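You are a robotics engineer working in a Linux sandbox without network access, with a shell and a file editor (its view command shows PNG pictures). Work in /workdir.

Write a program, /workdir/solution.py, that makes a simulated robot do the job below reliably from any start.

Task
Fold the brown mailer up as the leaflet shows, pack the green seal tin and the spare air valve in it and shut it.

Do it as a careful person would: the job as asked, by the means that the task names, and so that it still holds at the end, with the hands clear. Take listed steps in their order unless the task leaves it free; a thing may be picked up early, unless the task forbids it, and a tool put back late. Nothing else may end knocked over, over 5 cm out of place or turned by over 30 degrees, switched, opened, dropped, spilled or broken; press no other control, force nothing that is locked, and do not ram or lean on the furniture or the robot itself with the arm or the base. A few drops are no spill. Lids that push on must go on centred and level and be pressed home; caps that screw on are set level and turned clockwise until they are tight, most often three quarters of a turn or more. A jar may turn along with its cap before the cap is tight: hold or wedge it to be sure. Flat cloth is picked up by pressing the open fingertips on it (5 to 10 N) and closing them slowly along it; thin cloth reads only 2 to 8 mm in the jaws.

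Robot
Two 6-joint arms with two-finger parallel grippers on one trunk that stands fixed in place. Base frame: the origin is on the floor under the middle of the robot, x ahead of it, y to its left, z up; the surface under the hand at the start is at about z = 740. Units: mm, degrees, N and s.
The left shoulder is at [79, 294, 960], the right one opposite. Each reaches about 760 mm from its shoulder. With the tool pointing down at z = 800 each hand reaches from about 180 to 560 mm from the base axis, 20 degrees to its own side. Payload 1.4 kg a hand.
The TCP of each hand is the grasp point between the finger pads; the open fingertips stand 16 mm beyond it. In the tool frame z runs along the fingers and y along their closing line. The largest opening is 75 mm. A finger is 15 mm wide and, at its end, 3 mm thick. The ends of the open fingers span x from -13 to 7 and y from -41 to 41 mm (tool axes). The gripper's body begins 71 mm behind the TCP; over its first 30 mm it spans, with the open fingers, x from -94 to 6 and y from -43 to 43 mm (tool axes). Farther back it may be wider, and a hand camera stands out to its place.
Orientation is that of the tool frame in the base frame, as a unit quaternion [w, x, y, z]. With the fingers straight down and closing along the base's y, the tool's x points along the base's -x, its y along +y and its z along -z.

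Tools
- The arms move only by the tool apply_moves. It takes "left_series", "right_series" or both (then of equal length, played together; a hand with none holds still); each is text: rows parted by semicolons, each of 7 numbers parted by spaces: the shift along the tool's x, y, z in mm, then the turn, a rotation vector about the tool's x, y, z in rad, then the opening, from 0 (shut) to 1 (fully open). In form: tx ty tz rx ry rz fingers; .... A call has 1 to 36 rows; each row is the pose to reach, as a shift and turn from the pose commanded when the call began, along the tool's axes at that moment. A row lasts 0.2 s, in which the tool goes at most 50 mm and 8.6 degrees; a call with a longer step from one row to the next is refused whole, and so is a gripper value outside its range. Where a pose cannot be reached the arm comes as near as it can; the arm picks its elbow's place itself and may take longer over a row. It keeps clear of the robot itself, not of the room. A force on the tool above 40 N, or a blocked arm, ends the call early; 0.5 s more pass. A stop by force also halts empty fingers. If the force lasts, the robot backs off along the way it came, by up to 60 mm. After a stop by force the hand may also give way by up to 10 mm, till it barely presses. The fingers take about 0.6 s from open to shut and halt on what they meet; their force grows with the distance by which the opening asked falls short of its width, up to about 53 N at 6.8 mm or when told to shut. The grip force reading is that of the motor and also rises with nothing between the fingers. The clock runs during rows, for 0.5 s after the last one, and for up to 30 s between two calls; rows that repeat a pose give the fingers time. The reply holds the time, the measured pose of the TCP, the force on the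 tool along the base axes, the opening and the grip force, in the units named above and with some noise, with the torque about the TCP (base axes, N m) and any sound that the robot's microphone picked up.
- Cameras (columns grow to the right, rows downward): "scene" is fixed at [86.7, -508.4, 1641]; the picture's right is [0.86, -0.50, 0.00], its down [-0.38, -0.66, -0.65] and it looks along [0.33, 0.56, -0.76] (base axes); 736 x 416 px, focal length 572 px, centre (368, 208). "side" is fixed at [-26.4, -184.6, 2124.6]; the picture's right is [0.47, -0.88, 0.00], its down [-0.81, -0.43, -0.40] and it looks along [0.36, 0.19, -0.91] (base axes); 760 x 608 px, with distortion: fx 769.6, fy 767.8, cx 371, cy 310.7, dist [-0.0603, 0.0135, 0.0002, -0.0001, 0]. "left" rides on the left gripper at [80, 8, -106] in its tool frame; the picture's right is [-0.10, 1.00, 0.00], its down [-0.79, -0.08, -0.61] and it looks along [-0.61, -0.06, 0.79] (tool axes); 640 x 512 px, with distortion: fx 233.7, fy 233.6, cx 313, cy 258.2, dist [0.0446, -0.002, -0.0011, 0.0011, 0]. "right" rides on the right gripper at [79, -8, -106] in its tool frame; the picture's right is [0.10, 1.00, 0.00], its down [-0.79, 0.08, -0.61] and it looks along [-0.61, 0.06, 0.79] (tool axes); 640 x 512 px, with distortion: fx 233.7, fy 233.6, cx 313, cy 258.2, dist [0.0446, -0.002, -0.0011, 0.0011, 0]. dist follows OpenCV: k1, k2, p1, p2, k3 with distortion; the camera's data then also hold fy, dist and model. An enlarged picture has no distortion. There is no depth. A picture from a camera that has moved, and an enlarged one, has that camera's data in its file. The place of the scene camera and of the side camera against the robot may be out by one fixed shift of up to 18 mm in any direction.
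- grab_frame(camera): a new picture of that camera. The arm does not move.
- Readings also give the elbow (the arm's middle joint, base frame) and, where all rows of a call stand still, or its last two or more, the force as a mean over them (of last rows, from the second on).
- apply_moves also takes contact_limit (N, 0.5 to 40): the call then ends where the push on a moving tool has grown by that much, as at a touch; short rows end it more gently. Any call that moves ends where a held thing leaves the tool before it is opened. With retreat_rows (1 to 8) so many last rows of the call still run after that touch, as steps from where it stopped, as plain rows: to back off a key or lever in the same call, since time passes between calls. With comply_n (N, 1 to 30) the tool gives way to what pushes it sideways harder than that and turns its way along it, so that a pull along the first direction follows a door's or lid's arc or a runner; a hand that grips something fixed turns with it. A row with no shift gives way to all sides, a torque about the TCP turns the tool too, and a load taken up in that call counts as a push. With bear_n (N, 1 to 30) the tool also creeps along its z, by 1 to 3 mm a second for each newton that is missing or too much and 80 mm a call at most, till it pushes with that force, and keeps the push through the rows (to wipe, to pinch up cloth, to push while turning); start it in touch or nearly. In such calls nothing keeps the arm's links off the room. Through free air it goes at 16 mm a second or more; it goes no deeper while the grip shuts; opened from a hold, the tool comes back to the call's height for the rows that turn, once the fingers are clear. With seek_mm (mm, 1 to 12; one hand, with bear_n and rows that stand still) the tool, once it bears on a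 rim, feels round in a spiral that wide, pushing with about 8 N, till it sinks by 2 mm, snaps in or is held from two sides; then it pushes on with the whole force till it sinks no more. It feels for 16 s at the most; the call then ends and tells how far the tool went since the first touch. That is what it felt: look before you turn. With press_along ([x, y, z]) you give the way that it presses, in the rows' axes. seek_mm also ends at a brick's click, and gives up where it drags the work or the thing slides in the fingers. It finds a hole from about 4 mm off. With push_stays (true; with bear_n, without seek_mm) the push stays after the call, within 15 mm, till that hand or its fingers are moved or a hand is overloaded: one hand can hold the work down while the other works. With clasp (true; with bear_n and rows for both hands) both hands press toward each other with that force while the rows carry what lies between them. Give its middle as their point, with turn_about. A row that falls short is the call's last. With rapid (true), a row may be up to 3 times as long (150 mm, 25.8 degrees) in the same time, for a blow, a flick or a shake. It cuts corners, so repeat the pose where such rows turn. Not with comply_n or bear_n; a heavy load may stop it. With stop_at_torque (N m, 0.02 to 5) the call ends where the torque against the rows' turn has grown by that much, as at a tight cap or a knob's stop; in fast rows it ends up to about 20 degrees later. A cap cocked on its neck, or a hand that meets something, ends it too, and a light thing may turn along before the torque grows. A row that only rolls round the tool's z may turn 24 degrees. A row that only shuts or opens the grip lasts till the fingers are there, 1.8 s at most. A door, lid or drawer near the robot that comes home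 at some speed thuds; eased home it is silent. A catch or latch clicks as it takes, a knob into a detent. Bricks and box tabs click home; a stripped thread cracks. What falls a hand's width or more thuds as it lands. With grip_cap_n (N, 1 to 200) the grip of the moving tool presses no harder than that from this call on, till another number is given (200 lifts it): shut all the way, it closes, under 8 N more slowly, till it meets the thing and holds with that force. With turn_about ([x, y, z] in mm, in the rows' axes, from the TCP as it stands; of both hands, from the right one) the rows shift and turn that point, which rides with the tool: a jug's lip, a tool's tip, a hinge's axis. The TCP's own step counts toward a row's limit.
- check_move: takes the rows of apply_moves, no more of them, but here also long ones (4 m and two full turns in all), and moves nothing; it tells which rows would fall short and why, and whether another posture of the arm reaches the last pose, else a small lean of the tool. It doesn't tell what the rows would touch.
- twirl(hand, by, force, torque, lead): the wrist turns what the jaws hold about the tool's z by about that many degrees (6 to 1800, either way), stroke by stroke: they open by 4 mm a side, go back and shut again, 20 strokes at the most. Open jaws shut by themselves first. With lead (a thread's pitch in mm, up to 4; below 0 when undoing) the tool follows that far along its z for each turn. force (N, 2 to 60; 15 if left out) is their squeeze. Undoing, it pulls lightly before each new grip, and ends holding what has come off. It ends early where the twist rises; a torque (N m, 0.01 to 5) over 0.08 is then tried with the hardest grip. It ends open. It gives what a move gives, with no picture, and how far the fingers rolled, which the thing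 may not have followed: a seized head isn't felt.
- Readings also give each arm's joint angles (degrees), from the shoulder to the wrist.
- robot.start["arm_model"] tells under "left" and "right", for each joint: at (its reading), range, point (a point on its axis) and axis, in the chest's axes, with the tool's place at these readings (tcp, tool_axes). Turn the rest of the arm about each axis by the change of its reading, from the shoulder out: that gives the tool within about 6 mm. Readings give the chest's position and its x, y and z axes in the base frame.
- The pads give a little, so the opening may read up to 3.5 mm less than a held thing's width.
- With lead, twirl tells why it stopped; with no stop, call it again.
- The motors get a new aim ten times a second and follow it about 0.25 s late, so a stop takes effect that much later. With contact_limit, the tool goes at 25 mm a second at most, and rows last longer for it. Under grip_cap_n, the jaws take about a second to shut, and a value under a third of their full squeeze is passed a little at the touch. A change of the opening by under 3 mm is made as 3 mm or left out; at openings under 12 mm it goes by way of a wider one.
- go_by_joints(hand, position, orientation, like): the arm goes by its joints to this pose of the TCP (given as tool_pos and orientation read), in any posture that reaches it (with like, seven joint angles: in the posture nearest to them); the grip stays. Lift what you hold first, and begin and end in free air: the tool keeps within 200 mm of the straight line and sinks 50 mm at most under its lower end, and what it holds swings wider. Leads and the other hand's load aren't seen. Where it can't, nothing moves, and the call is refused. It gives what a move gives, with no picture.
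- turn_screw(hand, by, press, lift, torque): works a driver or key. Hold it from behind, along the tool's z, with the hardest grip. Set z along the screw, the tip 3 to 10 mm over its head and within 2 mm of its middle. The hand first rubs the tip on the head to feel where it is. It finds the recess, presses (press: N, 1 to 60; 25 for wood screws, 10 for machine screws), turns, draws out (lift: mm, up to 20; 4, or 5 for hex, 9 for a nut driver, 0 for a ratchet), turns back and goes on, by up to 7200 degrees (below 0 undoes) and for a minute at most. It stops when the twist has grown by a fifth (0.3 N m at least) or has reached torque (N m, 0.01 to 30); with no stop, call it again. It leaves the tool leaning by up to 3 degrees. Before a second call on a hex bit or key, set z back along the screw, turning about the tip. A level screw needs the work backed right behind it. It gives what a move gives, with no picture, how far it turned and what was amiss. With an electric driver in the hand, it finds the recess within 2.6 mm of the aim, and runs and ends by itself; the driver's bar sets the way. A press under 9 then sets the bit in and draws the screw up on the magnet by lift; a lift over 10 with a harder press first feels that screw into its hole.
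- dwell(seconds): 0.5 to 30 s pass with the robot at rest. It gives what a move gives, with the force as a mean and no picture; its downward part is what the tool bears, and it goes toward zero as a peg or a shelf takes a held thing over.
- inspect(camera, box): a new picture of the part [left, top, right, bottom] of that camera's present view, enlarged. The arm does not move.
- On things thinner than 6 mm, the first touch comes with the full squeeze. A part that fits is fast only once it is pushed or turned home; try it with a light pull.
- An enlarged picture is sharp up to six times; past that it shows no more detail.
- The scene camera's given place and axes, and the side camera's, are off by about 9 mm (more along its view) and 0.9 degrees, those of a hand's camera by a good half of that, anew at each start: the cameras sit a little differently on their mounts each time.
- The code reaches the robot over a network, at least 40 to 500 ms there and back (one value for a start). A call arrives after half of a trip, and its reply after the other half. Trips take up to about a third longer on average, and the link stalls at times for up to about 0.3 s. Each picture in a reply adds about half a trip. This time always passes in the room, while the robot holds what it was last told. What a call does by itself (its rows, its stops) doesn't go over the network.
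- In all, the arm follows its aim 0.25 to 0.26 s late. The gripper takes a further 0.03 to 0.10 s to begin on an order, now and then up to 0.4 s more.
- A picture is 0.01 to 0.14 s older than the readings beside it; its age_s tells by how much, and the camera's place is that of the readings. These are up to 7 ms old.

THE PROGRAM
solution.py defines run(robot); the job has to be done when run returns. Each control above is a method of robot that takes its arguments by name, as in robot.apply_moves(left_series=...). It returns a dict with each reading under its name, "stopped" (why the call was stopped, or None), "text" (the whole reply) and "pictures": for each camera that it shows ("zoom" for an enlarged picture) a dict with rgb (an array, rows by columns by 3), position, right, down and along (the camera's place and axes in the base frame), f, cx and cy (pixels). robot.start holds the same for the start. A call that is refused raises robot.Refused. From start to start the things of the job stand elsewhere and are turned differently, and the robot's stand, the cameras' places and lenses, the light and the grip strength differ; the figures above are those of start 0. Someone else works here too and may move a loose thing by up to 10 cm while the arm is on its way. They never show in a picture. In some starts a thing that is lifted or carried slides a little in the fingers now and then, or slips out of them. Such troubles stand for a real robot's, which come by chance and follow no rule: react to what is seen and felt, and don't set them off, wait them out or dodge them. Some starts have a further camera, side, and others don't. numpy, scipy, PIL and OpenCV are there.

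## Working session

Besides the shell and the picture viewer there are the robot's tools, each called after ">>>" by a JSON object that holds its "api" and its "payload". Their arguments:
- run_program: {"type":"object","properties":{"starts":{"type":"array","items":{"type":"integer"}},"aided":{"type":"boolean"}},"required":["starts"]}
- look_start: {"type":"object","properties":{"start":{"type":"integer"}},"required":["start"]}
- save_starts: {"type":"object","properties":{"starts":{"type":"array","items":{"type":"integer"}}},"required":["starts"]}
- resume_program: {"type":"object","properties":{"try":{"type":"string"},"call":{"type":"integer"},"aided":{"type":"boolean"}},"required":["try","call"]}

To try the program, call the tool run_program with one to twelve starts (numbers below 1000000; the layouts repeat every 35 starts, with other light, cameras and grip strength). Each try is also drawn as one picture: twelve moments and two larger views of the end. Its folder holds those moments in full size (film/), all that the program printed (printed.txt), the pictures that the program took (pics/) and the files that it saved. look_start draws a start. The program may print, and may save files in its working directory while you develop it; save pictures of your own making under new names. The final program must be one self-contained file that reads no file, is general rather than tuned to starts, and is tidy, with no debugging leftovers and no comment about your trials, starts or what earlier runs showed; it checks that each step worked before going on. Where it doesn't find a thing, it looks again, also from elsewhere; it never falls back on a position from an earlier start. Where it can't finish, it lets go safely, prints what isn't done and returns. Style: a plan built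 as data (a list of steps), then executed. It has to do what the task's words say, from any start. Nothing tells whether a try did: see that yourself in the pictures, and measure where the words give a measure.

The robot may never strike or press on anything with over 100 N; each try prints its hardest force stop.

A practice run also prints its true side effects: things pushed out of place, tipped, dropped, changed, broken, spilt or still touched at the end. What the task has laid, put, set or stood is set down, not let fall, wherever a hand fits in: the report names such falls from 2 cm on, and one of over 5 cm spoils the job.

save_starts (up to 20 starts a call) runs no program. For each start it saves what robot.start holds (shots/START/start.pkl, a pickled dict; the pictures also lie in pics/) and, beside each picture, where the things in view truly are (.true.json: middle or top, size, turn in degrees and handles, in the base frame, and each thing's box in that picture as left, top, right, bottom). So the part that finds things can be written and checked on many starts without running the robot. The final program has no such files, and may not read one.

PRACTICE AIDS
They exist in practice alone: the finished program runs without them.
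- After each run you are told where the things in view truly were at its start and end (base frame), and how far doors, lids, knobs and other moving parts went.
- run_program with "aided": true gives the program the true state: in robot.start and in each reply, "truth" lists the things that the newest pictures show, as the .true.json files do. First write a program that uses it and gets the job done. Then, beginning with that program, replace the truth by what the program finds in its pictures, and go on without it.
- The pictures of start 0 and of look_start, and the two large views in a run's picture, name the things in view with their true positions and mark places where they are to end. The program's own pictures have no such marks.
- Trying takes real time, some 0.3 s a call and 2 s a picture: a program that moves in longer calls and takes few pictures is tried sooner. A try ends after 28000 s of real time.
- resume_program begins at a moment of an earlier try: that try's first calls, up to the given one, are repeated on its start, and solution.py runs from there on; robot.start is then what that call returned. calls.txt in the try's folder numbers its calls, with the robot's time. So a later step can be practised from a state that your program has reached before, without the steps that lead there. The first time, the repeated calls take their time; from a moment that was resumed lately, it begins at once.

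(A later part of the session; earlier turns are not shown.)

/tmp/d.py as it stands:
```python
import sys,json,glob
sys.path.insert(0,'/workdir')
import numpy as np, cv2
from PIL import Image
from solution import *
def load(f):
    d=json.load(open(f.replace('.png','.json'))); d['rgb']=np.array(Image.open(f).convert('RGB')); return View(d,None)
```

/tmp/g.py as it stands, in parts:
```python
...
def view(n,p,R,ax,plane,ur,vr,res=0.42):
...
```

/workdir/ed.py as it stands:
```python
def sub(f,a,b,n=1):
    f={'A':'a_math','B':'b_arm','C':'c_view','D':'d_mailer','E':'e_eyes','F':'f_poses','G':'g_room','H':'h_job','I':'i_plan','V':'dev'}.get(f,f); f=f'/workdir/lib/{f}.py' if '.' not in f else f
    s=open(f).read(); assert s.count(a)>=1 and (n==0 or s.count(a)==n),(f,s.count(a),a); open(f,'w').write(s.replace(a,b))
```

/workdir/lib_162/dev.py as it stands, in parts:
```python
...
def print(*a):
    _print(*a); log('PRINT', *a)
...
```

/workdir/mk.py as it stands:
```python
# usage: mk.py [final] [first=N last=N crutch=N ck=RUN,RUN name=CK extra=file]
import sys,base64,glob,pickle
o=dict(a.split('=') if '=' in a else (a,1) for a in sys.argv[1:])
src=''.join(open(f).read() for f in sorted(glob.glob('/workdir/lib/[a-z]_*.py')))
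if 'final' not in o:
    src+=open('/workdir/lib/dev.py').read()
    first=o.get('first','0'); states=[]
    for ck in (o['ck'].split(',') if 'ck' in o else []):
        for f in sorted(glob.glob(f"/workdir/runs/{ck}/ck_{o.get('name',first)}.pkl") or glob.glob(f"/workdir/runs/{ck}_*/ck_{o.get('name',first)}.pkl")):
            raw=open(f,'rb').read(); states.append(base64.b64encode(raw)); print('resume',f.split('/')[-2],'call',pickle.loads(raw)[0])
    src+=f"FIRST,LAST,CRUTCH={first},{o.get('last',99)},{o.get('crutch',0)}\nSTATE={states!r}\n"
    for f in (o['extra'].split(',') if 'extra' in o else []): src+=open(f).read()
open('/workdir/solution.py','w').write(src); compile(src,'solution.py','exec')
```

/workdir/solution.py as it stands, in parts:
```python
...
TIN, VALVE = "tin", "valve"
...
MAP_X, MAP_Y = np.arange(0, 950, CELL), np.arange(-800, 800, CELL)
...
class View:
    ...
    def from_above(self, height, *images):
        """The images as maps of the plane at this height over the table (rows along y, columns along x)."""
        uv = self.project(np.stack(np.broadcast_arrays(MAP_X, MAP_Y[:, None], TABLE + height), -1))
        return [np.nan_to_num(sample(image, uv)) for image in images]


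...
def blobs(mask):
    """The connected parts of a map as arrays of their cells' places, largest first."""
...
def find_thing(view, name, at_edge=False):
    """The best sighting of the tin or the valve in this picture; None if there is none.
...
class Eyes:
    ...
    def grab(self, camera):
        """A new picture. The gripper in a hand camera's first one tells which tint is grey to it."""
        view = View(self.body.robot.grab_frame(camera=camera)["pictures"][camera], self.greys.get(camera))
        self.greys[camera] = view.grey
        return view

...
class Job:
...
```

View /tmp/m.png

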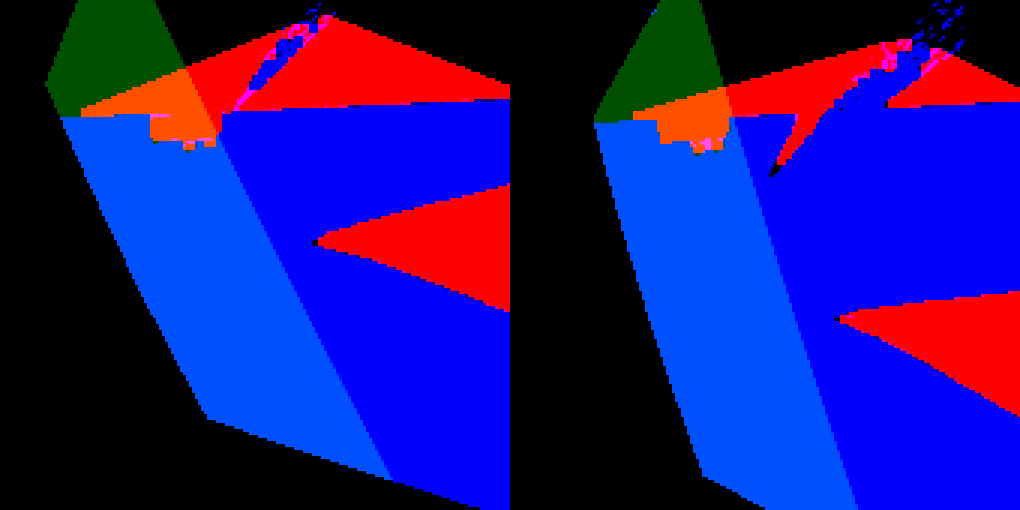

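```bash
cd /workdir; cat > /tmp/e.py <<'EOF'
from ed import sub
sub('C', '''        _, top = next(blobs(ground > 0.5), (None, ground > 2))
        top = cv2.fillConvexPoly(np.uint8(top), cv2.convexHull(cv2.findNonZero(np.uint8(top))), 1) if top.any() else top
''', '''        top = table_top(view)
''')
sub('C', '''def find_leaflet(view, edge):''', '''def table_top(view):
    """A map of the table in this picture, with what lies on it. Dark pixels don't count: the fingers mirror its colour."""
    top = np.zeros((len(MAP_Y), len(MAP_X)), np.uint8)
    if view.table.any():
        lit, = view.from_above(10, view.table & (view.light > 0.55 * np.median(view.light[view.table])))
        for _, part in islice(blobs(lit > 0.5), 1):
            cv2.fillConvexPoly(top, cv2.convexHull(cv2.findNonZero(np.uint8(part))), 1)
    return top


def find_leaflet(view, edge):''')
sub('A', '''from dataclasses import dataclass
''', '''from dataclasses import dataclass
from itertools import islice, product
''')
sub('H', '''[(at_edge, spot) for at_edge in (False, True) for spot in self.seen[name] + spots]''', '''product((False, True), self.seen[name] + spots)''')
EOF
python3 -c "exec(open('/tmp/e.py').read())"; python3 mk.py final
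cat > /tmp/d4.py <<'EOF'
exec(open('/tmp/d.py').read())
for n in (561,564,566,568,570,572,574,576,578,580):
    v=load(f'/workdir/runs/165_start132/pics/{n}_right.png'); s=find_thing(v,VALVE,True); print(n, s and (s.centre.round(),round(s.yaw),round(s.smear)))
for n in ('132/pics/060','132/pics/067','132/pics/081','137/pics/296'):
    v=load(f'/workdir/runs/165_start{n}_right.png'); print(n,[s and s.centre.round() for s in (find_thing(v,VALVE),find_thing(v,VALVE,True))])
class R:
    start=__import__('pickle').load(open(sorted(glob.glob('/workdir/shots/*/start.pkl'))[0],'rb'))
    def grab_frame(s,camera): return s.start
j=Job(R()); print([j.eyes.grab(c).table.mean().round(2) for c in ('left','right','scene','left')], j.eyes.greys)
EOF
python3 /tmp/d4.py; python3 -m pyflakes solution.py 2>/dev/null; grep -n "View(" solution.py; grep -n "product" solution.py
```

```text
561 None
564 None
566 None
568 None
570 None
572 None
574 None
576 None
578 (array([ 393., -579.]), 1, 14)
580 None
132/pics/060 [array([ 462., -226.]), array([ 462., -226.])]
132/pics/067 [array([ 467., -226.]), None]
132/pics/081 [array([ 401., -495.]), array([ 401., -495.])]
137/pics/296 [array([ 701., -111.]), array([ 701., -111.])]
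[np.float64(0.36), np.float64(0.27), np.float64(0.16), np.float64(0.36)] {'scene': 0.02, 'left': np.float32(0.04622328), 'right': np.float32(0.03379383)}
767:        view = View(self.body.robot.grab_frame(camera=camera)["pictures"][camera], self.greys.get(camera))
4:from itertools import islice, product
1323:        for at_edge, spot in product((False, True), self.seen[name] + spots):
```

>>> {"api": "run_program", "payload": {"starts": [131,137,141,142,143,144,145,146,147,148,149,150], "aided": false}}

```text
start 131: the program ran to its end; ended at 999 s after 524 calls; force stops 0; side effects: none; picture: runs/166_start131/film.png
truly, at the start (base frame, mm): brown mailer middle [412.0, -95.0, 741.0], turned -125.0 degrees; green seal tin middle [382.0, 186.0, 748.0], turned 98.0 degrees; brown mailer inside top [415.0, -97.0, 743.0], turned -125.0 degrees; spare air valve middle [428.0, -342.0, 749.0], turned -18.0 degrees; brown mailer front wall middle [345.0, -48.0, 741.0], turned to 0.0 degrees (shut 90.0, open 0.0); brown mailer left front ear middle [410.0, 44.0, 741.0], turned to -0.0 degrees (shut 90.0, open 0.0); brown mailer right front ear middle [282.0, -141.0, 741.0], turned to -0.0 degrees (shut 90.0, open 0.0); brown mailer left outer wall middle [483.0, 7.0, 741.0], turned to -0.0 degrees (shut 90.0, open 0.0); brown mailer left wall top middle [502.0, 35.0, 741.0], turned to -0.0 degrees (shut 90.0, open 0.0); brown mailer left inner wall middle [521.0, 62.0, 741.0], turned to -0.0 degrees (shut 90.0, open 0.0); brown mailer right outer wall middle [342.0, -197.0, 741.0], turned to -0.0 degrees (shut 90.0, open 0.0); brown mailer right wall top middle [322.0, -224.0, 741.0], turned to -0.0 degrees (shut 90.0, open 0.0); brown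 mailer back wall middle [480.0, -141.0, 741.0], turned to -0.0 degrees (shut 90.0, open 0.0); brown mailer left back ear middle [542.0, -48.0, 741.0], turned to 0.0 degrees (shut 90.0, open 0.0); brown mailer right inner wall middle [304.0, -252.0, 741.0], turned to -0.0 degrees (shut 90.0, open 0.0); brown mailer right back ear middle [414.0, -233.0, 741.0], turned to 0.0 degrees (shut 90.0, open 0.0)
truly, at the end (base frame, mm): brown mailer middle [432.0, -15.0, 741.0], turned -114.0 degrees; green seal tin middle [439.0, 12.0, 751.0], turned 73.0 degrees; brown mailer inside top [436.0, -16.0, 743.0], turned -114.0 degrees; spare air valve middle [418.0, -47.0, 752.0], turned -24.0 degrees; brown mailer right wall top middle [395.0, -97.0, 803.0], turned to 84.8 degrees (shut 90.0, open 0.0); brown mailer right outer wall middle [394.0, -100.0, 772.0], turned to 89.6 degrees (shut 90.0, open 0.0); brown mailer right inner wall middle [396.0, -93.0, 773.0], turned to 94.5 degrees (shut 90.0, open 0.0); brown mailer right lid wing middle [400.0, -89.0, 778.0], turned to 93.2 degrees (shut 90.0, open 0.0); brown mailer right back ear middle [421.0, -108.0, 770.0], turned to 89.5 degrees (shut 90.0, open 0.0); brown mailer left front ear middle [443.0, 80.0, 771.0], turned to 89.5 degrees (shut 90.0, open 0.0); brown mailer left wall top middle [469.0, 68.0, 803.0], turned to 80.5 degrees (shut 90.0, open 0.0); brown mailer left outer wall middle [471.0, 71.0, 772.0], turned to 89.6 degrees (shut 90.0, open 0.0); brown mailer left inner wall middle [468.0, 64.0, 774.0], turned to 98.7 degrees (shut 90.0, open 0.0); brown mailer left lid wing middle [466.0, 58.0, 778.0], turned to 95.4 degrees (shut 90.0, open 0.0); brown mailer front wall middle [385.0, 7.0, 772.0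], turned to 89.2 degrees (shut 90.0, open 0.0); brown mailer tuck flap middle [388.0, 6.0, 771.0], turned to 88.2 degrees (shut 90.0, open 0.0)
truly, parts that move: brown mailer front wall turns from 90 (shut) to 0 (open) degrees: 0 at the start, -0.8 to 146.7 on the way, 89.2 at the end; brown mailer left front ear turns from 90 (shut) to 0 (open) degrees: -0 at the start, -23.7 to 165.2 on the way, 89.5 at the end; brown mailer right front ear turns from 90 (shut) to 0 (open) degrees: -0 at the start, -23.7 to 165.4 on the way, 89.5 at the end; brown mailer left outer wall turns from 90 (shut) to 0 (open) degrees: -0 at the start, -1.4 to 90.4 on the way, 89.6 at the end; brown mailer left wall top turns from 90 (shut) to 0 (open) degrees: -0 at the start, -0 to 99.6 on the way, 80.5 at the end; brown mailer left inner wall turns from 90 (shut) to 0 (open) degrees: -0 at the start, -0 to 110.5 on the way, 98.7 at the end; brown mailer right outer wall turns from 90 (shut) to 0 (open) degrees: -0 at the start, -1.5 to 90.4 on the way, 89.6 at the end; brown mailer right wall top turns from 90 (shut) to 0 (open) degrees: -0 at the start, -0.1 to 99 on the way, 84.8 at the end
The mailer is folded, packed and shut.

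start 137: the program ran to its end; ended at 1042 s after 557 calls; force stops 0; side effects: none; picture: runs/166_start137/film.png
truly, at the start (base frame, mm): brown mailer middle [468.0, 74.0, 741.0], turned -65.0 degrees; green seal tin middle [494.0, 482.0, 748.0], turned -166.0 degrees; brown mailer inside top [471.0, 76.0, 743.0], turned -65.0 degrees; spare air valve middle [664.0, -114.0, 749.0], turned -169.0 degrees; brown mailer left inner wall middle [386.0, 247.0, 741.0], turned to -0.0 degrees (shut 90.0, open 0.0); brown mailer left wall top middle [400.0, 217.0, 741.0], turned to -0.0 degrees (shut 90.0, open 0.0); brown mailer left front ear middle [347.0, 141.0, 741.0], turned to -0.0 degrees (shut 90.0, open 0.0); brown mailer left outer wall middle [415.0, 186.0, 741.0], turned to -0.0 degrees (shut 90.0, open 0.0); brown mailer left back ear middle [493.0, 210.0, 741.0], turned to 0.0 degrees (shut 90.0, open 0.0); brown mailer front wall middle [394.0, 39.0, 741.0], turned to 0.0 degrees (shut 90.0, open 0.0); brown mailer back wall middle [542.0, 109.0, 741.0], turned to -0.0 degrees (shut 90.0, open 0.0); brown mailer left lid wing middle [570.0, 238.0, 741.0], turned to 0.0 degrees (shut 90.0, open 0.0); brown mailer lid middle [615.0, 143.0, 741.0], turned to -0.0 degrees (shut 90.0, open 0.0); brown mailer right front ear middle [443.0, -62.0, 741.0], turned to -0.0 degrees (shut 90.0, open 0.0); brown mailer right outer wall middle [521.0, -38.0, 741.0], turned to -0.0 degrees (shut 90.0, open 0.0); brown mailer right back ear middle [589.0, 7.0, 741.0], turned to 0.0 degrees (shut 90.0, open 0.0)
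truly, at the end (base frame, mm): brown mailer middle [436.0, -9.0, 741.0], turned -112.0 degrees; green seal tin middle [446.0, 16.0, 751.0], turned 173.0 degrees; brown mailer inside top [440.0, -11.0, 743.0], turned -112.0 degrees; spare air valve middle [417.0, -37.0, 752.0], turned 157.0 degrees; brown mailer right wall top middle [402.0, -93.0, 803.0], turned to 83.1 degrees (shut 90.0, open 0.0); brown mailer right outer wall middle [401.0, -96.0, 772.0], turned to 89.6 degrees (shut 90.0, open 0.0); brown mailer right front ear middle [375.0, -82.0, 771.0], turned to 89.5 degrees (shut 90.0, open 0.0); brown mailer right inner wall middle [404.0, -89.0, 774.0], turned to 96.2 degrees (shut 90.0, open 0.0); brown mailer right lid wing middle [407.0, -84.0, 778.0], turned to 95.9 degrees (shut 90.0, open 0.0); brown mailer right back ear middle [428.0, -104.0, 770.0], turned to 89.5 degrees (shut 90.0, open 0.0); brown mailer left front ear middle [443.0, 85.0, 771.0], turned to 89.5 degrees (shut 90.0, open 0.0); brown mailer left wall top middle [470.0, 74.0, 803.0], turned to 80.9 degrees (shut 90.0, open 0.0); brown mailer left outer wall middle [471.0, 77.0, 772.0], turned to 89.6 degrees (shut 90.0, open 0.0); brown mailer left inner wall middle [468.0, 71.0, 774.0], turned to 98.3 degrees (shut 90.0, open 0.0); brown mailer left lid wing middle [467.0, 64.0, 778.0], turned to 95.5 degrees (shut 90.0, open 0.0); brown mailer front wall middle [388.0, 10.0, 772.0], turned to 89.2 degrees (shut 90.0, open 0.0)
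truly, parts that move: brown mailer left inner wall turns from 90 (shut) to 0 (open) degrees: -0 at the start, -0 to 110.8 on the way, 98.3 at the end; brown mailer left wall top turns from 90 (shut) to 0 (open) degrees: -0 at the start, -0 to 99.6 on the way, 80.9 at the end; brown mailer left front ear turns from 90 (shut) to 0 (open) degrees: -0 at the start, -21.3 to 164.8 on the way, 89.5 at the end; brown mailer left outer wall turns from 90 (shut) to 0 (open) degrees: -0 at the start, -2.6 to 90.4 on the way, 89.6 at the end; brown mailer left back ear turns from 90 (shut) to 0 (open) degrees: 0 at the start, -0.2 to 155 on the way, 89.5 at the end; brown mailer front wall turns from 90 (shut) to 0 (open) degrees: 0 at the start, -3 to 145.8 on the way, 89.2 at the end; brown mailer back wall turns from 90 (shut) to 0 (open) degrees: -0 at the start, -0 to 136.9 on the way, 91.2 at the end; brown mailer left lid wing turns from 90 (shut) to 0 (open) degrees: 0 at the start, 0 to 162.7 on the way, 95.5 at the end
The mailer is folded, packed and shut.

start 141: the program ran to its end; ended at 904 s after 532 calls; force stops 0; side effects: none; picture: runs/166_start141/film.png
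truly, at the start (base frame, mm): brown mailer middle [463.0, 10.0, 741.0], turned -89.0 degrees; green seal tin middle [416.0, 336.0, 748.0], turned -95.0 degrees; brown mailer inside top [467.0, 10.0, 743.0], turned -89.0 degrees; spare air valve middle [572.0, -295.0, 749.0], turned 50.0 degrees; brown mailer left front ear middle [381.0, 121.0, 741.0], turned to -0.0 degrees (shut 90.0, open 0.0); brown mailer right front ear middle [383.0, -104.0, 741.0], turned to -0.0 degrees (shut 90.0, open 0.0); brown mailer front wall middle [381.0, 9.0, 741.0], turned to 0.0 degrees (shut 90.0, open 0.0); brown mailer left outer wall middle [461.0, 134.0, 741.0], turned to -0.0 degrees (shut 90.0, open 0.0); brown mailer left wall top middle [461.0, 168.0, 741.0], turned to -0.0 degrees (shut 90.0, open 0.0); brown mailer left inner wall middle [461.0, 201.0, 741.0], turned to -0.0 degrees (shut 90.0, open 0.0); brown mailer right outer wall middle [464.0, -114.0, 741.0], turned to -0.0 degrees (shut 90.0, open 0.0); brown mailer right wall top middle [464.0, -148.0, 741.0], turned to -0.0 degrees (shut 90.0, open 0.0); brown mailer right inner wall middle [465.0, -181.0, 741.0], turned to -0.0 degrees (shut 90.0, open 0.0); brown mailer left back ear middle [542.0, 123.0, 741.0], turned to 0.0 degrees (shut 90.0, open 0.0); brown mailer right back ear middle [544.0, -102.0, 741.0], turned to 0.0 degrees (shut 90.0, open 0.0); brown mailer back wall middle [545.0, 11.0, 741.0], turned to -0.0 degrees (shut 90.0, open 0.0)
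truly, at the end (base frame, mm): brown mailer middle [433.0, -8.0, 741.0], turned -109.0 degrees; green seal tin middle [440.0, 16.0, 751.0], turned -111.0 degrees; brown mailer inside top [437.0, -9.0, 743.0], turned -109.0 degrees; spare air valve middle [424.0, -42.0, 752.0], turned -19.0 degrees; brown mailer right wall top middle [404.0, -93.0, 803.0], turned to 82.1 degrees (shut 90.0, open 0.0); brown mailer right front ear middle [376.0, -84.0, 771.0], turned to 89.5 degrees (shut 90.0, open 0.0); brown mailer right outer wall middle [403.0, -96.0, 772.0], turned to 89.6 degrees (shut 90.0, open 0.0); brown mailer right inner wall middle [405.0, -90.0, 774.0], turned to 97.1 degrees (shut 90.0, open 0.0); brown mailer right lid wing middle [409.0, -84.0, 778.0], turned to 94.7 degrees (shut 90.0, open 0.0); brown mailer right back ear middle [431.0, -102.0, 770.0], turned to 89.5 degrees (shut 90.0, open 0.0); brown mailer left front ear middle [435.0, 87.0, 771.0], turned to 89.5 degrees (shut 90.0, open 0.0); brown mailer left wall top middle [462.0, 77.0, 803.0], turned to 81.8 degrees (shut 90.0, open 0.0); brown mailer left outer wall middle [464.0, 81.0, 772.0], turned to 89.6 degrees (shut 90.0, open 0.0); brown mailer left inner wall middle [461.0, 74.0, 774.0], turned to 97.4 degrees (shut 90.0, open 0.0); brown mailer left lid wing middle [460.0, 67.0, 778.0], turned to 94.8 degrees (shut 90.0, open 0.0); brown mailer front wall middle [384.0, 9.0, 772.0], turned to 89.2 degrees (shut 90.0, open 0.0)
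truly, parts that move: brown mailer left front ear turns from 90 (shut) to 0 (open) degrees: -0 at the start, -22.5 to 164.8 on the way, 89.5 at the end; brown mailer right front ear turns from 90 (shut) to 0 (open) degrees: -0 at the start, -22.5 to 165.2 on the way, 89.5 at the end; brown mailer front wall turns from 90 (shut) to 0 (open) degrees: 0 at the start, -3 to 146.2 on the way, 89.2 at the end; brown mailer left outer wall turns from 90 (shut) to 0 (open) degrees: -0 at the start, -1.4 to 90.4 on the way, 89.6 at the end; brown mailer left wall top turns from 90 (shut) to 0 (open) degrees: -0 at the start, -0 to 99.3 on the way, 81.8 at the end; brown mailer left inner wall turns from 90 (shut) to 0 (open) degrees: -0 at the start, -0 to 111.3 on the way, 97.4 at the end; brown mailer right outer wall turns from 90 (shut) to 0 (open) degrees: -0 at the start, -1.8 to 90.4 on the way, 89.6 at the end; brown mailer right wall top turns from 90 (shut) to 0 (open) degrees: -0 at the start, -0 to 99 on the way, 82.1 at the end
The mailer is folded, packed and shut.

start 142: the program ran to its end; ended at 834 s after 582 calls; force stops 0; side effects: none; picture: runs/166_start142/film.png
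truly, at the start (base frame, mm): brown mailer middle [374.0, 7.0, 741.0], turned -99.0 degrees; green seal tin middle [331.0, 299.0, 748.0], turned -179.0 degrees; brown mailer inside top [378.0, 6.0, 743.0], turned -99.0 degrees; spare air valve middle [314.0, -303.0, 749.0], turned 92.0 degrees; brown mailer left wall top middle [400.0, 162.0, 741.0], turned to -0.0 degrees (shut 90.0, open 0.0); brown mailer left inner wall middle [405.0, 195.0, 741.0], turned to -0.0 degrees (shut 90.0, open 0.0); brown mailer left front ear middle [313.0, 131.0, 741.0], turned to -0.0 degrees (shut 90.0, open 0.0); brown mailer left outer wall middle [394.0, 129.0, 741.0], turned to -0.0 degrees (shut 90.0, open 0.0); brown mailer left back ear middle [472.0, 104.0, 741.0], turned to 0.0 degrees (shut 90.0, open 0.0); brown mailer right wall top middle [348.0, -149.0, 741.0], turned to -0.0 degrees (shut 90.0, open 0.0); brown mailer right outer wall middle [354.0, -116.0, 741.0], turned to -0.0 degrees (shut 90.0, open 0.0); brown mailer right front ear middle [276.0, -91.0, 741.0], turned to -0.0 degrees (shut 90.0, open 0.0); brown mailer right inner wall middle [343.0, -182.0, 741.0], turned to -0.0 degrees (shut 90.0, open 0.0); brown mailer front wall middle [293.0, 20.0, 741.0], turned to 0.0 degrees (shut 90.0, open 0.0); brown mailer right back ear middle [435.0, -118.0, 741.0], turned to 0.0 degrees (shut 90.0, open 0.0); leaflet middle [578.0, 344.0, 873.0], turned -85.0 degrees
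truly, at the end (base frame, mm): brown mailer middle [439.0, -6.0, 741.0], turned -113.0 degrees; green seal tin middle [450.0, 18.0, 751.0], turned -175.0 degrees; spare air valve middle [421.0, -37.0, 752.0], turned 154.0 degrees; brown mailer right wall top middle [404.0, -89.0, 803.0], turned to 85.1 degrees (shut 90.0, open 0.0); brown mailer right outer wall middle [403.0, -92.0, 772.0], turned to 89.6 degrees (shut 90.0, open 0.0); brown mailer right inner wall middle [406.0, -86.0, 773.0], turned to 94.2 degrees (shut 90.0, open 0.0); brown mailer right lid wing middle [409.0, -80.0, 778.0], turned to 94.7 degrees (shut 90.0, open 0.0); brown mailer right back ear middle [430.0, -100.0, 770.0], turned to 89.5 degrees (shut 90.0, open 0.0); brown mailer left front ear middle [447.0, 89.0, 771.0], turned to 89.5 degrees (shut 90.0, open 0.0); brown mailer left wall top middle [474.0, 77.0, 803.0], turned to 84.8 degrees (shut 90.0, open 0.0); brown mailer left outer wall middle [475.0, 80.0, 772.0], turned to 89.6 degrees (shut 90.0, open 0.0); brown mailer left lid wing middle [471.0, 67.0, 778.0], turned to 94.9 degrees (shut 90.0, open 0.0); brown mailer left inner wall middle [473.0, 74.0, 773.0], turned to 94.5 degrees (shut 90.0, open 0.0); brown mailer front wall middle [391.0, 14.0, 772.0], turned to 89.2 degrees (shut 90.0, open 0.0); brown mailer tuck flap middle [394.0, 13.0, 771.0], turned to 88.1 degrees (shut 90.0, open 0.0); brown mailer lid middle [439.0, -6.0, 800.0], turned to 91.5 degrees (shut 90.0, open 0.0)
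truly, parts that move: brown mailer left wall top turns from 90 (shut) to 0 (open) degrees: -0 at the start, -0 to 98.9 on the way, 84.8 at the end; brown mailer left inner wall turns from 90 (shut) to 0 (open) degrees: -0 at the start, -0 to 111 on the way, 94.5 at the end; brown mailer left front ear turns from 90 (shut) to 0 (open) degrees: -0 at the start, -20.6 to 164.2 on the way, 89.5 at the end; brown mailer left outer wall turns from 90 (shut) to 0 (open) degrees: -0 at the start, -1.7 to 90.4 on the way, 89.6 at the end; brown mailer left back ear turns from 90 (shut) to 0 (open) degrees: 0 at the start, -0.2 to 162.1 on the way, 89.5 at the end; brown mailer right wall top turns from 90 (shut) to 0 (open) degrees: -0 at the start, -0.1 to 98.2 on the way, 85.1 at the end; brown mailer right outer wall turns from 90 (shut) to 0 (open) degrees: -0 at the start, -1.9 to 90.4 on the way, 89.6 at the end; brown mailer right front ear turns from 90 (shut) to 0 (open) degrees: -0 at the start, -20.6 to 164.4 on the way, 89.4 at the end
pack the tin: the tin is not in the jaws
The mailer is folded, packed and shut.

start 143: the program ran to its end; ended at 977 s after 545 calls; force stops 0; side effects: none; picture: runs/166_start143/film.png
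truly, at the start (base frame, mm): brown mailer middle [447.0, -25.0, 741.0], turned -82.0 degrees; green seal tin middle [506.0, 349.0, 748.0], turned 11.0 degrees; brown mailer inside top [451.0, -25.0, 743.0], turned -82.0 degrees; spare air valve middle [420.0, -317.0, 749.0], turned 23.0 degrees; brown mailer left inner wall middle [421.0, 164.0, 741.0], turned to -0.0 degrees (shut 90.0, open 0.0); brown mailer left wall top middle [425.0, 131.0, 741.0], turned to -0.0 degrees (shut 90.0, open 0.0); brown mailer left front ear middle [352.0, 75.0, 741.0], turned to -0.0 degrees (shut 90.0, open 0.0); brown mailer left outer wall middle [430.0, 98.0, 741.0], turned to -0.0 degrees (shut 90.0, open 0.0); brown mailer left back ear middle [511.0, 97.0, 741.0], turned to 0.0 degrees (shut 90.0, open 0.0); brown mailer front wall middle [366.0, -37.0, 741.0], turned to 0.0 degrees (shut 90.0, open 0.0); brown mailer left lid wing middle [594.0, 101.0, 741.0], turned to 0.0 degrees (shut 90.0, open 0.0); brown mailer back wall middle [529.0, -14.0, 741.0], turned to -0.0 degrees (shut 90.0, open 0.0); brown mailer lid middle [608.0, -3.0, 741.0], turned to -0.0 degrees (shut 90.0, open 0.0); brown mailer right front ear middle [383.0, -148.0, 741.0], turned to -0.0 degrees (shut 90.0, open 0.0); brown mailer right outer wall middle [465.0, -148.0, 741.0], turned to -0.0 degrees (shut 90.0, open 0.0); brown mailer right inner wall middle [474.0, -214.0, 741.0], turned to -0.0 degrees (shut 90.0, open 0.0)
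truly, at the end (base frame, mm): brown mailer middle [439.0, -4.0, 741.0], turned -111.0 degrees; brown mailer inside top [443.0, -5.0, 743.0], turned -111.0 degrees; spare air valve middle [427.0, -36.0, 752.0], turned -20.0 degrees; brown mailer right wall top middle [407.0, -88.0, 803.0], turned to 84.0 degrees (shut 90.0, open 0.0); brown mailer right outer wall middle [406.0, -92.0, 772.0], turned to 89.6 degrees (shut 90.0, open 0.0); brown mailer right front ear middle [380.0, -78.0, 771.0], turned to 89.5 degrees (shut 90.0, open 0.0); brown mailer right inner wall middle [408.0, -85.0, 774.0], turned to 95.3 degrees (shut 90.0, open 0.0); brown mailer right lid wing middle [412.0, -80.0, 778.0], turned to 94.6 degrees (shut 90.0, open 0.0); brown mailer right back ear middle [434.0, -98.0, 770.0], turned to 89.5 degrees (shut 90.0, open 0.0); brown mailer left front ear middle [443.0, 91.0, 771.0], turned to 89.5 degrees (shut 90.0, open 0.0); brown mailer left wall top middle [471.0, 80.0, 803.0], turned to 82.7 degrees (shut 90.0, open 0.0); brown mailer left outer wall middle [472.0, 84.0, 772.0], turned to 89.6 degrees (shut 90.0, open 0.0); brown mailer left inner wall middle [469.0, 77.0, 774.0], turned to 96.6 degrees (shut 90.0, open 0.0); brown mailer left lid wing middle [468.0, 71.0, 778.0], turned to 93.5 degrees (shut 90.0, open 0.0); brown mailer front wall middle [390.0, 14.0, 772.0], turned to 89.2 degrees (shut 90.0, open 0.0); brown mailer tuck flap middle [393.0, 13.0, 771.0], turned to 88.1 degrees (shut 90.0, open 0.0)
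truly, parts that move: brown mailer left inner wall turns from 90 (shut) to 0 (open) degrees: -0 at the start, -0 to 110.9 on the way, 96.6 at the end; brown mailer left wall top turns from 90 (shut) to 0 (open) degrees: -0 at the start, -0 to 98.8 on the way, 82.7 at the end; brown mailer left front ear turns from 90 (shut) to 0 (open) degrees: -0 at the start, -21.8 to 165.5 on the way, 89.5 at the end; brown mailer left outer wall turns from 90 (shut) to 0 (open) degrees: -0 at the start, -1.2 to 90.4 on the way, 89.6 at the end; brown mailer left back ear turns from 90 (shut) to 0 (open) degrees: 0 at the start, -0.2 to 159 on the way, 89.5 at the end; brown mailer front wall turns from 90 (shut) to 0 (open) degrees: 0 at the start, -1.7 to 146 on the way, 89.2 at the end; brown mailer left lid wing turns from 90 (shut) to 0 (open) degrees: 0 at the start, 0 to 159.5 on the way, 93.5 at the end; brown mailer back wall turns from 90 (shut) to 0 (open) degrees: -0 at the start, -0 to 136.7 on the way, 91.2 at the end
The mailer is folded, packed and shut.

start 144: the program ran to its end; ended at 1126 s after 601 calls; force stops 0; side effects: none; picture: runs/166_start144/film.png
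truly, at the start (base frame, mm): brown mailer middle [363.0, 24.0, 741.0], turned -116.0 degrees; green seal tin middle [402.0, 334.0, 748.0], turned 90.0 degrees; brown mailer inside top [367.0, 22.0, 743.0], turned -116.0 degrees; spare air valve middle [393.0, -202.0, 749.0], turned 169.0 degrees; brown mailer left front ear middle [340.0, 160.0, 741.0], turned to -0.0 degrees (shut 90.0, open 0.0); brown mailer front wall middle [290.0, 60.0, 741.0], turned to 0.0 degrees (shut 90.0, open 0.0); brown mailer right front ear middle [241.0, -42.0, 741.0], turned to -0.0 degrees (shut 90.0, open 0.0); brown mailer right outer wall middle [309.0, -87.0, 741.0], turned to -0.0 degrees (shut 90.0, open 0.0); brown mailer left outer wall middle [418.0, 135.0, 741.0], turned to -0.0 degrees (shut 90.0, open 0.0); brown mailer right wall top middle [294.0, -118.0, 741.0], turned to -0.0 degrees (shut 90.0, open 0.0); brown mailer left wall top middle [433.0, 166.0, 741.0], turned to -0.0 degrees (shut 90.0, open 0.0); brown mailer right inner wall middle [279.0, -147.0, 741.0], turned to -0.0 degrees (shut 90.0, open 0.0); brown mailer left inner wall middle [447.0, 195.0, 741.0], turned to -0.0 degrees (shut 90.0, open 0.0); brown mailer right back ear middle [386.0, -113.0, 741.0], turned to 0.0 degrees (shut 90.0, open 0.0); brown mailer left back ear middle [485.0, 89.0, 741.0], turned to 0.0 degrees (shut 90.0, open 0.0); brown mailer back wall middle [437.0, -12.0, 741.0], turned to -0.0 degrees (shut 90.0, open 0.0)
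truly, at the end (base frame, mm): brown mailer middle [436.0, -4.0, 741.0], turned -110.0 degrees; green seal tin middle [447.0, 22.0, 751.0], turned 70.0 degrees; brown mailer inside top [439.0, -5.0, 743.0], turned -110.0 degrees; spare air valve middle [414.0, -34.0, 752.0], turned 159.0 degrees; brown mailer right wall top middle [405.0, -89.0, 803.0], turned to 84.6 degrees (shut 90.0, open 0.0); brown mailer right front ear middle [378.0, -79.0, 771.0], turned to 89.4 degrees (shut 90.0, open 0.0); brown mailer right outer wall middle [404.0, -92.0, 772.0], turned to 89.6 degrees (shut 90.0, open 0.0); brown mailer right inner wall middle [407.0, -85.0, 773.0], turned to 94.6 degrees (shut 90.0, open 0.0); brown mailer right lid wing middle [410.0, -79.0, 778.0], turned to 95.1 degrees (shut 90.0, open 0.0); brown mailer right back ear middle [432.0, -98.0, 770.0], turned to 89.5 degrees (shut 90.0, open 0.0); brown mailer left front ear middle [439.0, 91.0, 771.0], turned to 89.5 degrees (shut 90.0, open 0.0); brown mailer left wall top middle [466.0, 81.0, 803.0], turned to 79.7 degrees (shut 90.0, open 0.0); brown mailer left outer wall middle [467.0, 84.0, 772.0], turned to 89.6 degrees (shut 90.0, open 0.0); brown mailer left inner wall middle [465.0, 78.0, 774.0], turned to 99.6 degrees (shut 90.0, open 0.0); brown mailer left lid wing middle [464.0, 72.0, 778.0], turned to 94.4 degrees (shut 90.0, open 0.0); brown mailer front wall middle [387.0, 14.0, 772.0], turned to 89.2 degrees (shut 90.0, open 0.0)
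truly, parts that move: brown mailer left front ear turns from 90 (shut) to 0 (open) degrees: -0 at the start, -22.2 to 165.1 on the way, 89.5 at the end; brown mailer front wall turns from 90 (shut) to 0 (open) degrees: 0 at the start, -3.5 to 146.1 on the way, 89.2 at the end; brown mailer right front ear turns from 90 (shut) to 0 (open) degrees: -0 at the start, -22.2 to 164.5 on the way, 89.4 at the end; brown mailer right outer wall turns from 90 (shut) to 0 (open) degrees: -0 at the start, -1.2 to 90.4 on the way, 89.6 at the end; brown mailer left outer wall turns from 90 (shut) to 0 (open) degrees: -0 at the start, -1.1 to 90.4 on the way, 89.6 at the end; brown mailer right wall top turns from 90 (shut) to 0 (open) degrees: -0 at the start, -0.1 to 98.8 on the way, 84.6 at the end; brown mailer left wall top turns from 90 (shut) to 0 (open) degrees: -0 at the start, -0 to 99.7 on the way, 79.7 at the end; brown mailer right inner wall turns from 90 (shut) to 0 (open) degrees: -0 at the start, -0.1 to 110.5 on the way, 94.6 at the end
pack the valve: the valve is not in the jaws
The mailer is folded, packed and shut.

start 145: the program ran to its end; ended at 865 s after 528 calls; force stops 0; side effects: none; picture: runs/166_start145/film.png
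truly, at the start (base frame, mm): brown mailer middle [429.0, -55.0, 741.0], turned -80.0 degrees; green seal tin middle [387.0, 261.0, 748.0], turned 145.0 degrees; brown mailer inside top [433.0, -54.0, 743.0], turned -80.0 degrees; spare air valve middle [538.0, -284.0, 749.0], turned 16.0 degrees; brown mailer left front ear middle [330.0, 41.0, 741.0], turned to -0.0 degrees (shut 90.0, open 0.0); brown mailer left wall top middle [401.0, 100.0, 741.0], turned to -0.0 degrees (shut 90.0, open 0.0); brown mailer left outer wall middle [407.0, 67.0, 741.0], turned to -0.0 degrees (shut 90.0, open 0.0); brown mailer left inner wall middle [395.0, 133.0, 741.0], turned to -0.0 degrees (shut 90.0, open 0.0); brown mailer front wall middle [348.0, -69.0, 741.0], turned to 0.0 degrees (shut 90.0, open 0.0); brown mailer left back ear middle [488.0, 70.0, 741.0], turned to 0.0 degrees (shut 90.0, open 0.0); brown mailer back wall middle [510.0, -41.0, 741.0], turned to -0.0 degrees (shut 90.0, open 0.0); brown mailer left lid wing middle [570.0, 76.0, 741.0], turned to 0.0 degrees (shut 90.0, open 0.0); brown mailer right front ear middle [369.0, -180.0, 741.0], turned to -0.0 degrees (shut 90.0, open 0.0); brown mailer right outer wall middle [451.0, -177.0, 741.0], turned to -0.0 degrees (shut 90.0, open 0.0); brown mailer lid middle [589.0, -26.0, 741.0], turned to -0.0 degrees (shut 90.0, open 0.0); brown mailer right back ear middle [528.0, -152.0, 741.0], turned to 0.0 degrees (shut 90.0, open 0.0)
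truly, at the end (base frame, mm): brown mailer middle [416.0, -6.0, 741.0], turned -89.0 degrees; green seal tin middle [387.0, 261.0, 748.0], turned 145.0 degrees; brown mailer inside top [420.0, -6.0, 743.0], turned -89.0 degrees; spare air valve middle [407.0, -50.0, 752.0], turned 6.0 degrees; brown mailer tuck flap middle [470.0, -5.0, 929.0], turned to -0.0 degrees (shut 90.0, open 0.0); brown mailer lid middle [469.0, -5.0, 852.0], turned to -0.6 degrees (shut 90.0, open 0.0); brown mailer right lid wing middle [471.0, -109.0, 853.0], turned to 0.2 degrees (shut 90.0, open 0.0); brown mailer right wall top middle [418.0, -96.0, 803.0], turned to 85.6 degrees (shut 90.0, open 0.0); brown mailer right inner wall middle [418.0, -92.0, 773.0], turned to 93.7 degrees (shut 90.0, open 0.0); brown mailer right front ear middle [389.0, -97.0, 771.0], turned to 89.4 degrees (shut 90.0, open 0.0); brown mailer right outer wall middle [418.0, -99.0, 772.0], turned to 89.5 degrees (shut 90.0, open 0.0); brown mailer front wall middle [364.0, -7.0, 772.0], turned to 89.5 degrees (shut 90.0, open 0.0); brown mailer right back ear middle [447.0, -95.0, 771.0], turned to 89.4 degrees (shut 90.0, open 0.0); brown mailer back wall middle [467.0, -5.0, 772.0], turned to 89.4 degrees (shut 90.0, open 0.0); brown mailer left wall top middle [414.0, 84.0, 803.0], turned to 79.6 degrees (shut 90.0, open 0.0); brown mailer left lid wing middle [466.0, 100.0, 852.0], turned to 1.2 degrees (shut 90.0, open 0.0)
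truly, parts that move: brown mailer left front ear turns from 90 (shut) to 0 (open) degrees: -0 at the start, -23.1 to 164.3 on the way, 89.5 at the end; brown mailer left wall top turns from 90 (shut) to 0 (open) degrees: -0 at the start, -0 to 99.5 on the way, 79.6 at the end; brown mailer left outer wall turns from 90 (shut) to 0 (open) degrees: -0 at the start, -0.7 to 90.4 on the way, 89.6 at the end; brown mailer left inner wall turns from 90 (shut) to 0 (open) degrees: -0 at the start, -0 to 111.6 on the way, 99.6 at the end; brown mailer front wall turns from 90 (shut) to 0 (open) degrees: 0 at the start, -4 to 146.5 on the way, 89.5 at the end; brown mailer left back ear turns from 90 (shut) to 0 (open) degrees: 0 at the start, -0.2 to 159.4 on the way, 89.5 at the end; brown mailer back wall turns from 90 (shut) to 0 (open) degrees: -0 at the start, -0 to 136.7 on the way, 89.4 at the end; brown mailer left lid wing turns from 90 (shut) to 0 (open) degrees: 0 at the start, 0 to 1.4 on the way, 1.2 at the end
pack the valve: the valve is not in the jaws
pack the valve: the valve lies too near the front wall
pack the valve: the valve lies too near the front wall
pack the valve: the valve lies too near the front wall
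pack the valve: the valve lies too near the front wall
Not done: pack the valve; pack the tin; fold the right wing; fold the left wing; fold the tuck flap; tuck the flap in; press the lid home

start 146: the program ran to its end; ended at 806 s after 555 calls; force stops 0; side effects: none; picture: runs/166_start146/film.png
truly, at the start (base frame, mm): brown mailer middle [385.0, 5.0, 741.0], turned -42.0 degrees; green seal tin middle [461.0, 377.0, 748.0], turned -12.0 degrees; brown mailer inside top [387.0, 8.0, 743.0], turned -42.0 degrees; spare air valve middle [457.0, -215.0, 749.0], turned 40.0 degrees; brown mailer left back ear middle [355.0, 140.0, 741.0], turned to 0.0 degrees (shut 90.0, open 0.0); brown mailer left lid wing middle [416.0, 195.0, 741.0], turned to 0.0 degrees (shut 90.0, open 0.0); brown mailer left outer wall middle [293.0, 88.0, 741.0], turned to -0.0 degrees (shut 90.0, open 0.0); brown mailer left wall top middle [268.0, 111.0, 741.0], turned to -0.0 degrees (shut 90.0, open 0.0); brown mailer left inner wall middle [243.0, 133.0, 741.0], turned to -0.0 degrees (shut 90.0, open 0.0); brown mailer back wall middle [440.0, 66.0, 741.0], turned to -0.0 degrees (shut 90.0, open 0.0); brown mailer lid middle [494.0, 125.0, 741.0], turned to -0.0 degrees (shut 90.0, open 0.0); brown mailer left front ear middle [247.0, 20.0, 741.0], turned to -0.0 degrees (shut 90.0, open 0.0); brown mailer tuck flap middle [545.0, 182.0, 741.0], turned to -0.0 degrees (shut 90.0, open 0.0); brown mailer front wall middle [330.0, -56.0, 741.0], turned to 0.0 degrees (shut 90.0, open 0.0); brown mailer right lid wing middle [571.0, 56.0, 741.0], turned to 0.0 degrees (shut 90.0, open 0.0); brown mailer right back ear middle [522.0, -11.0, 741.0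], turned to 0.0 degrees (shut 90.0, open 0.0)
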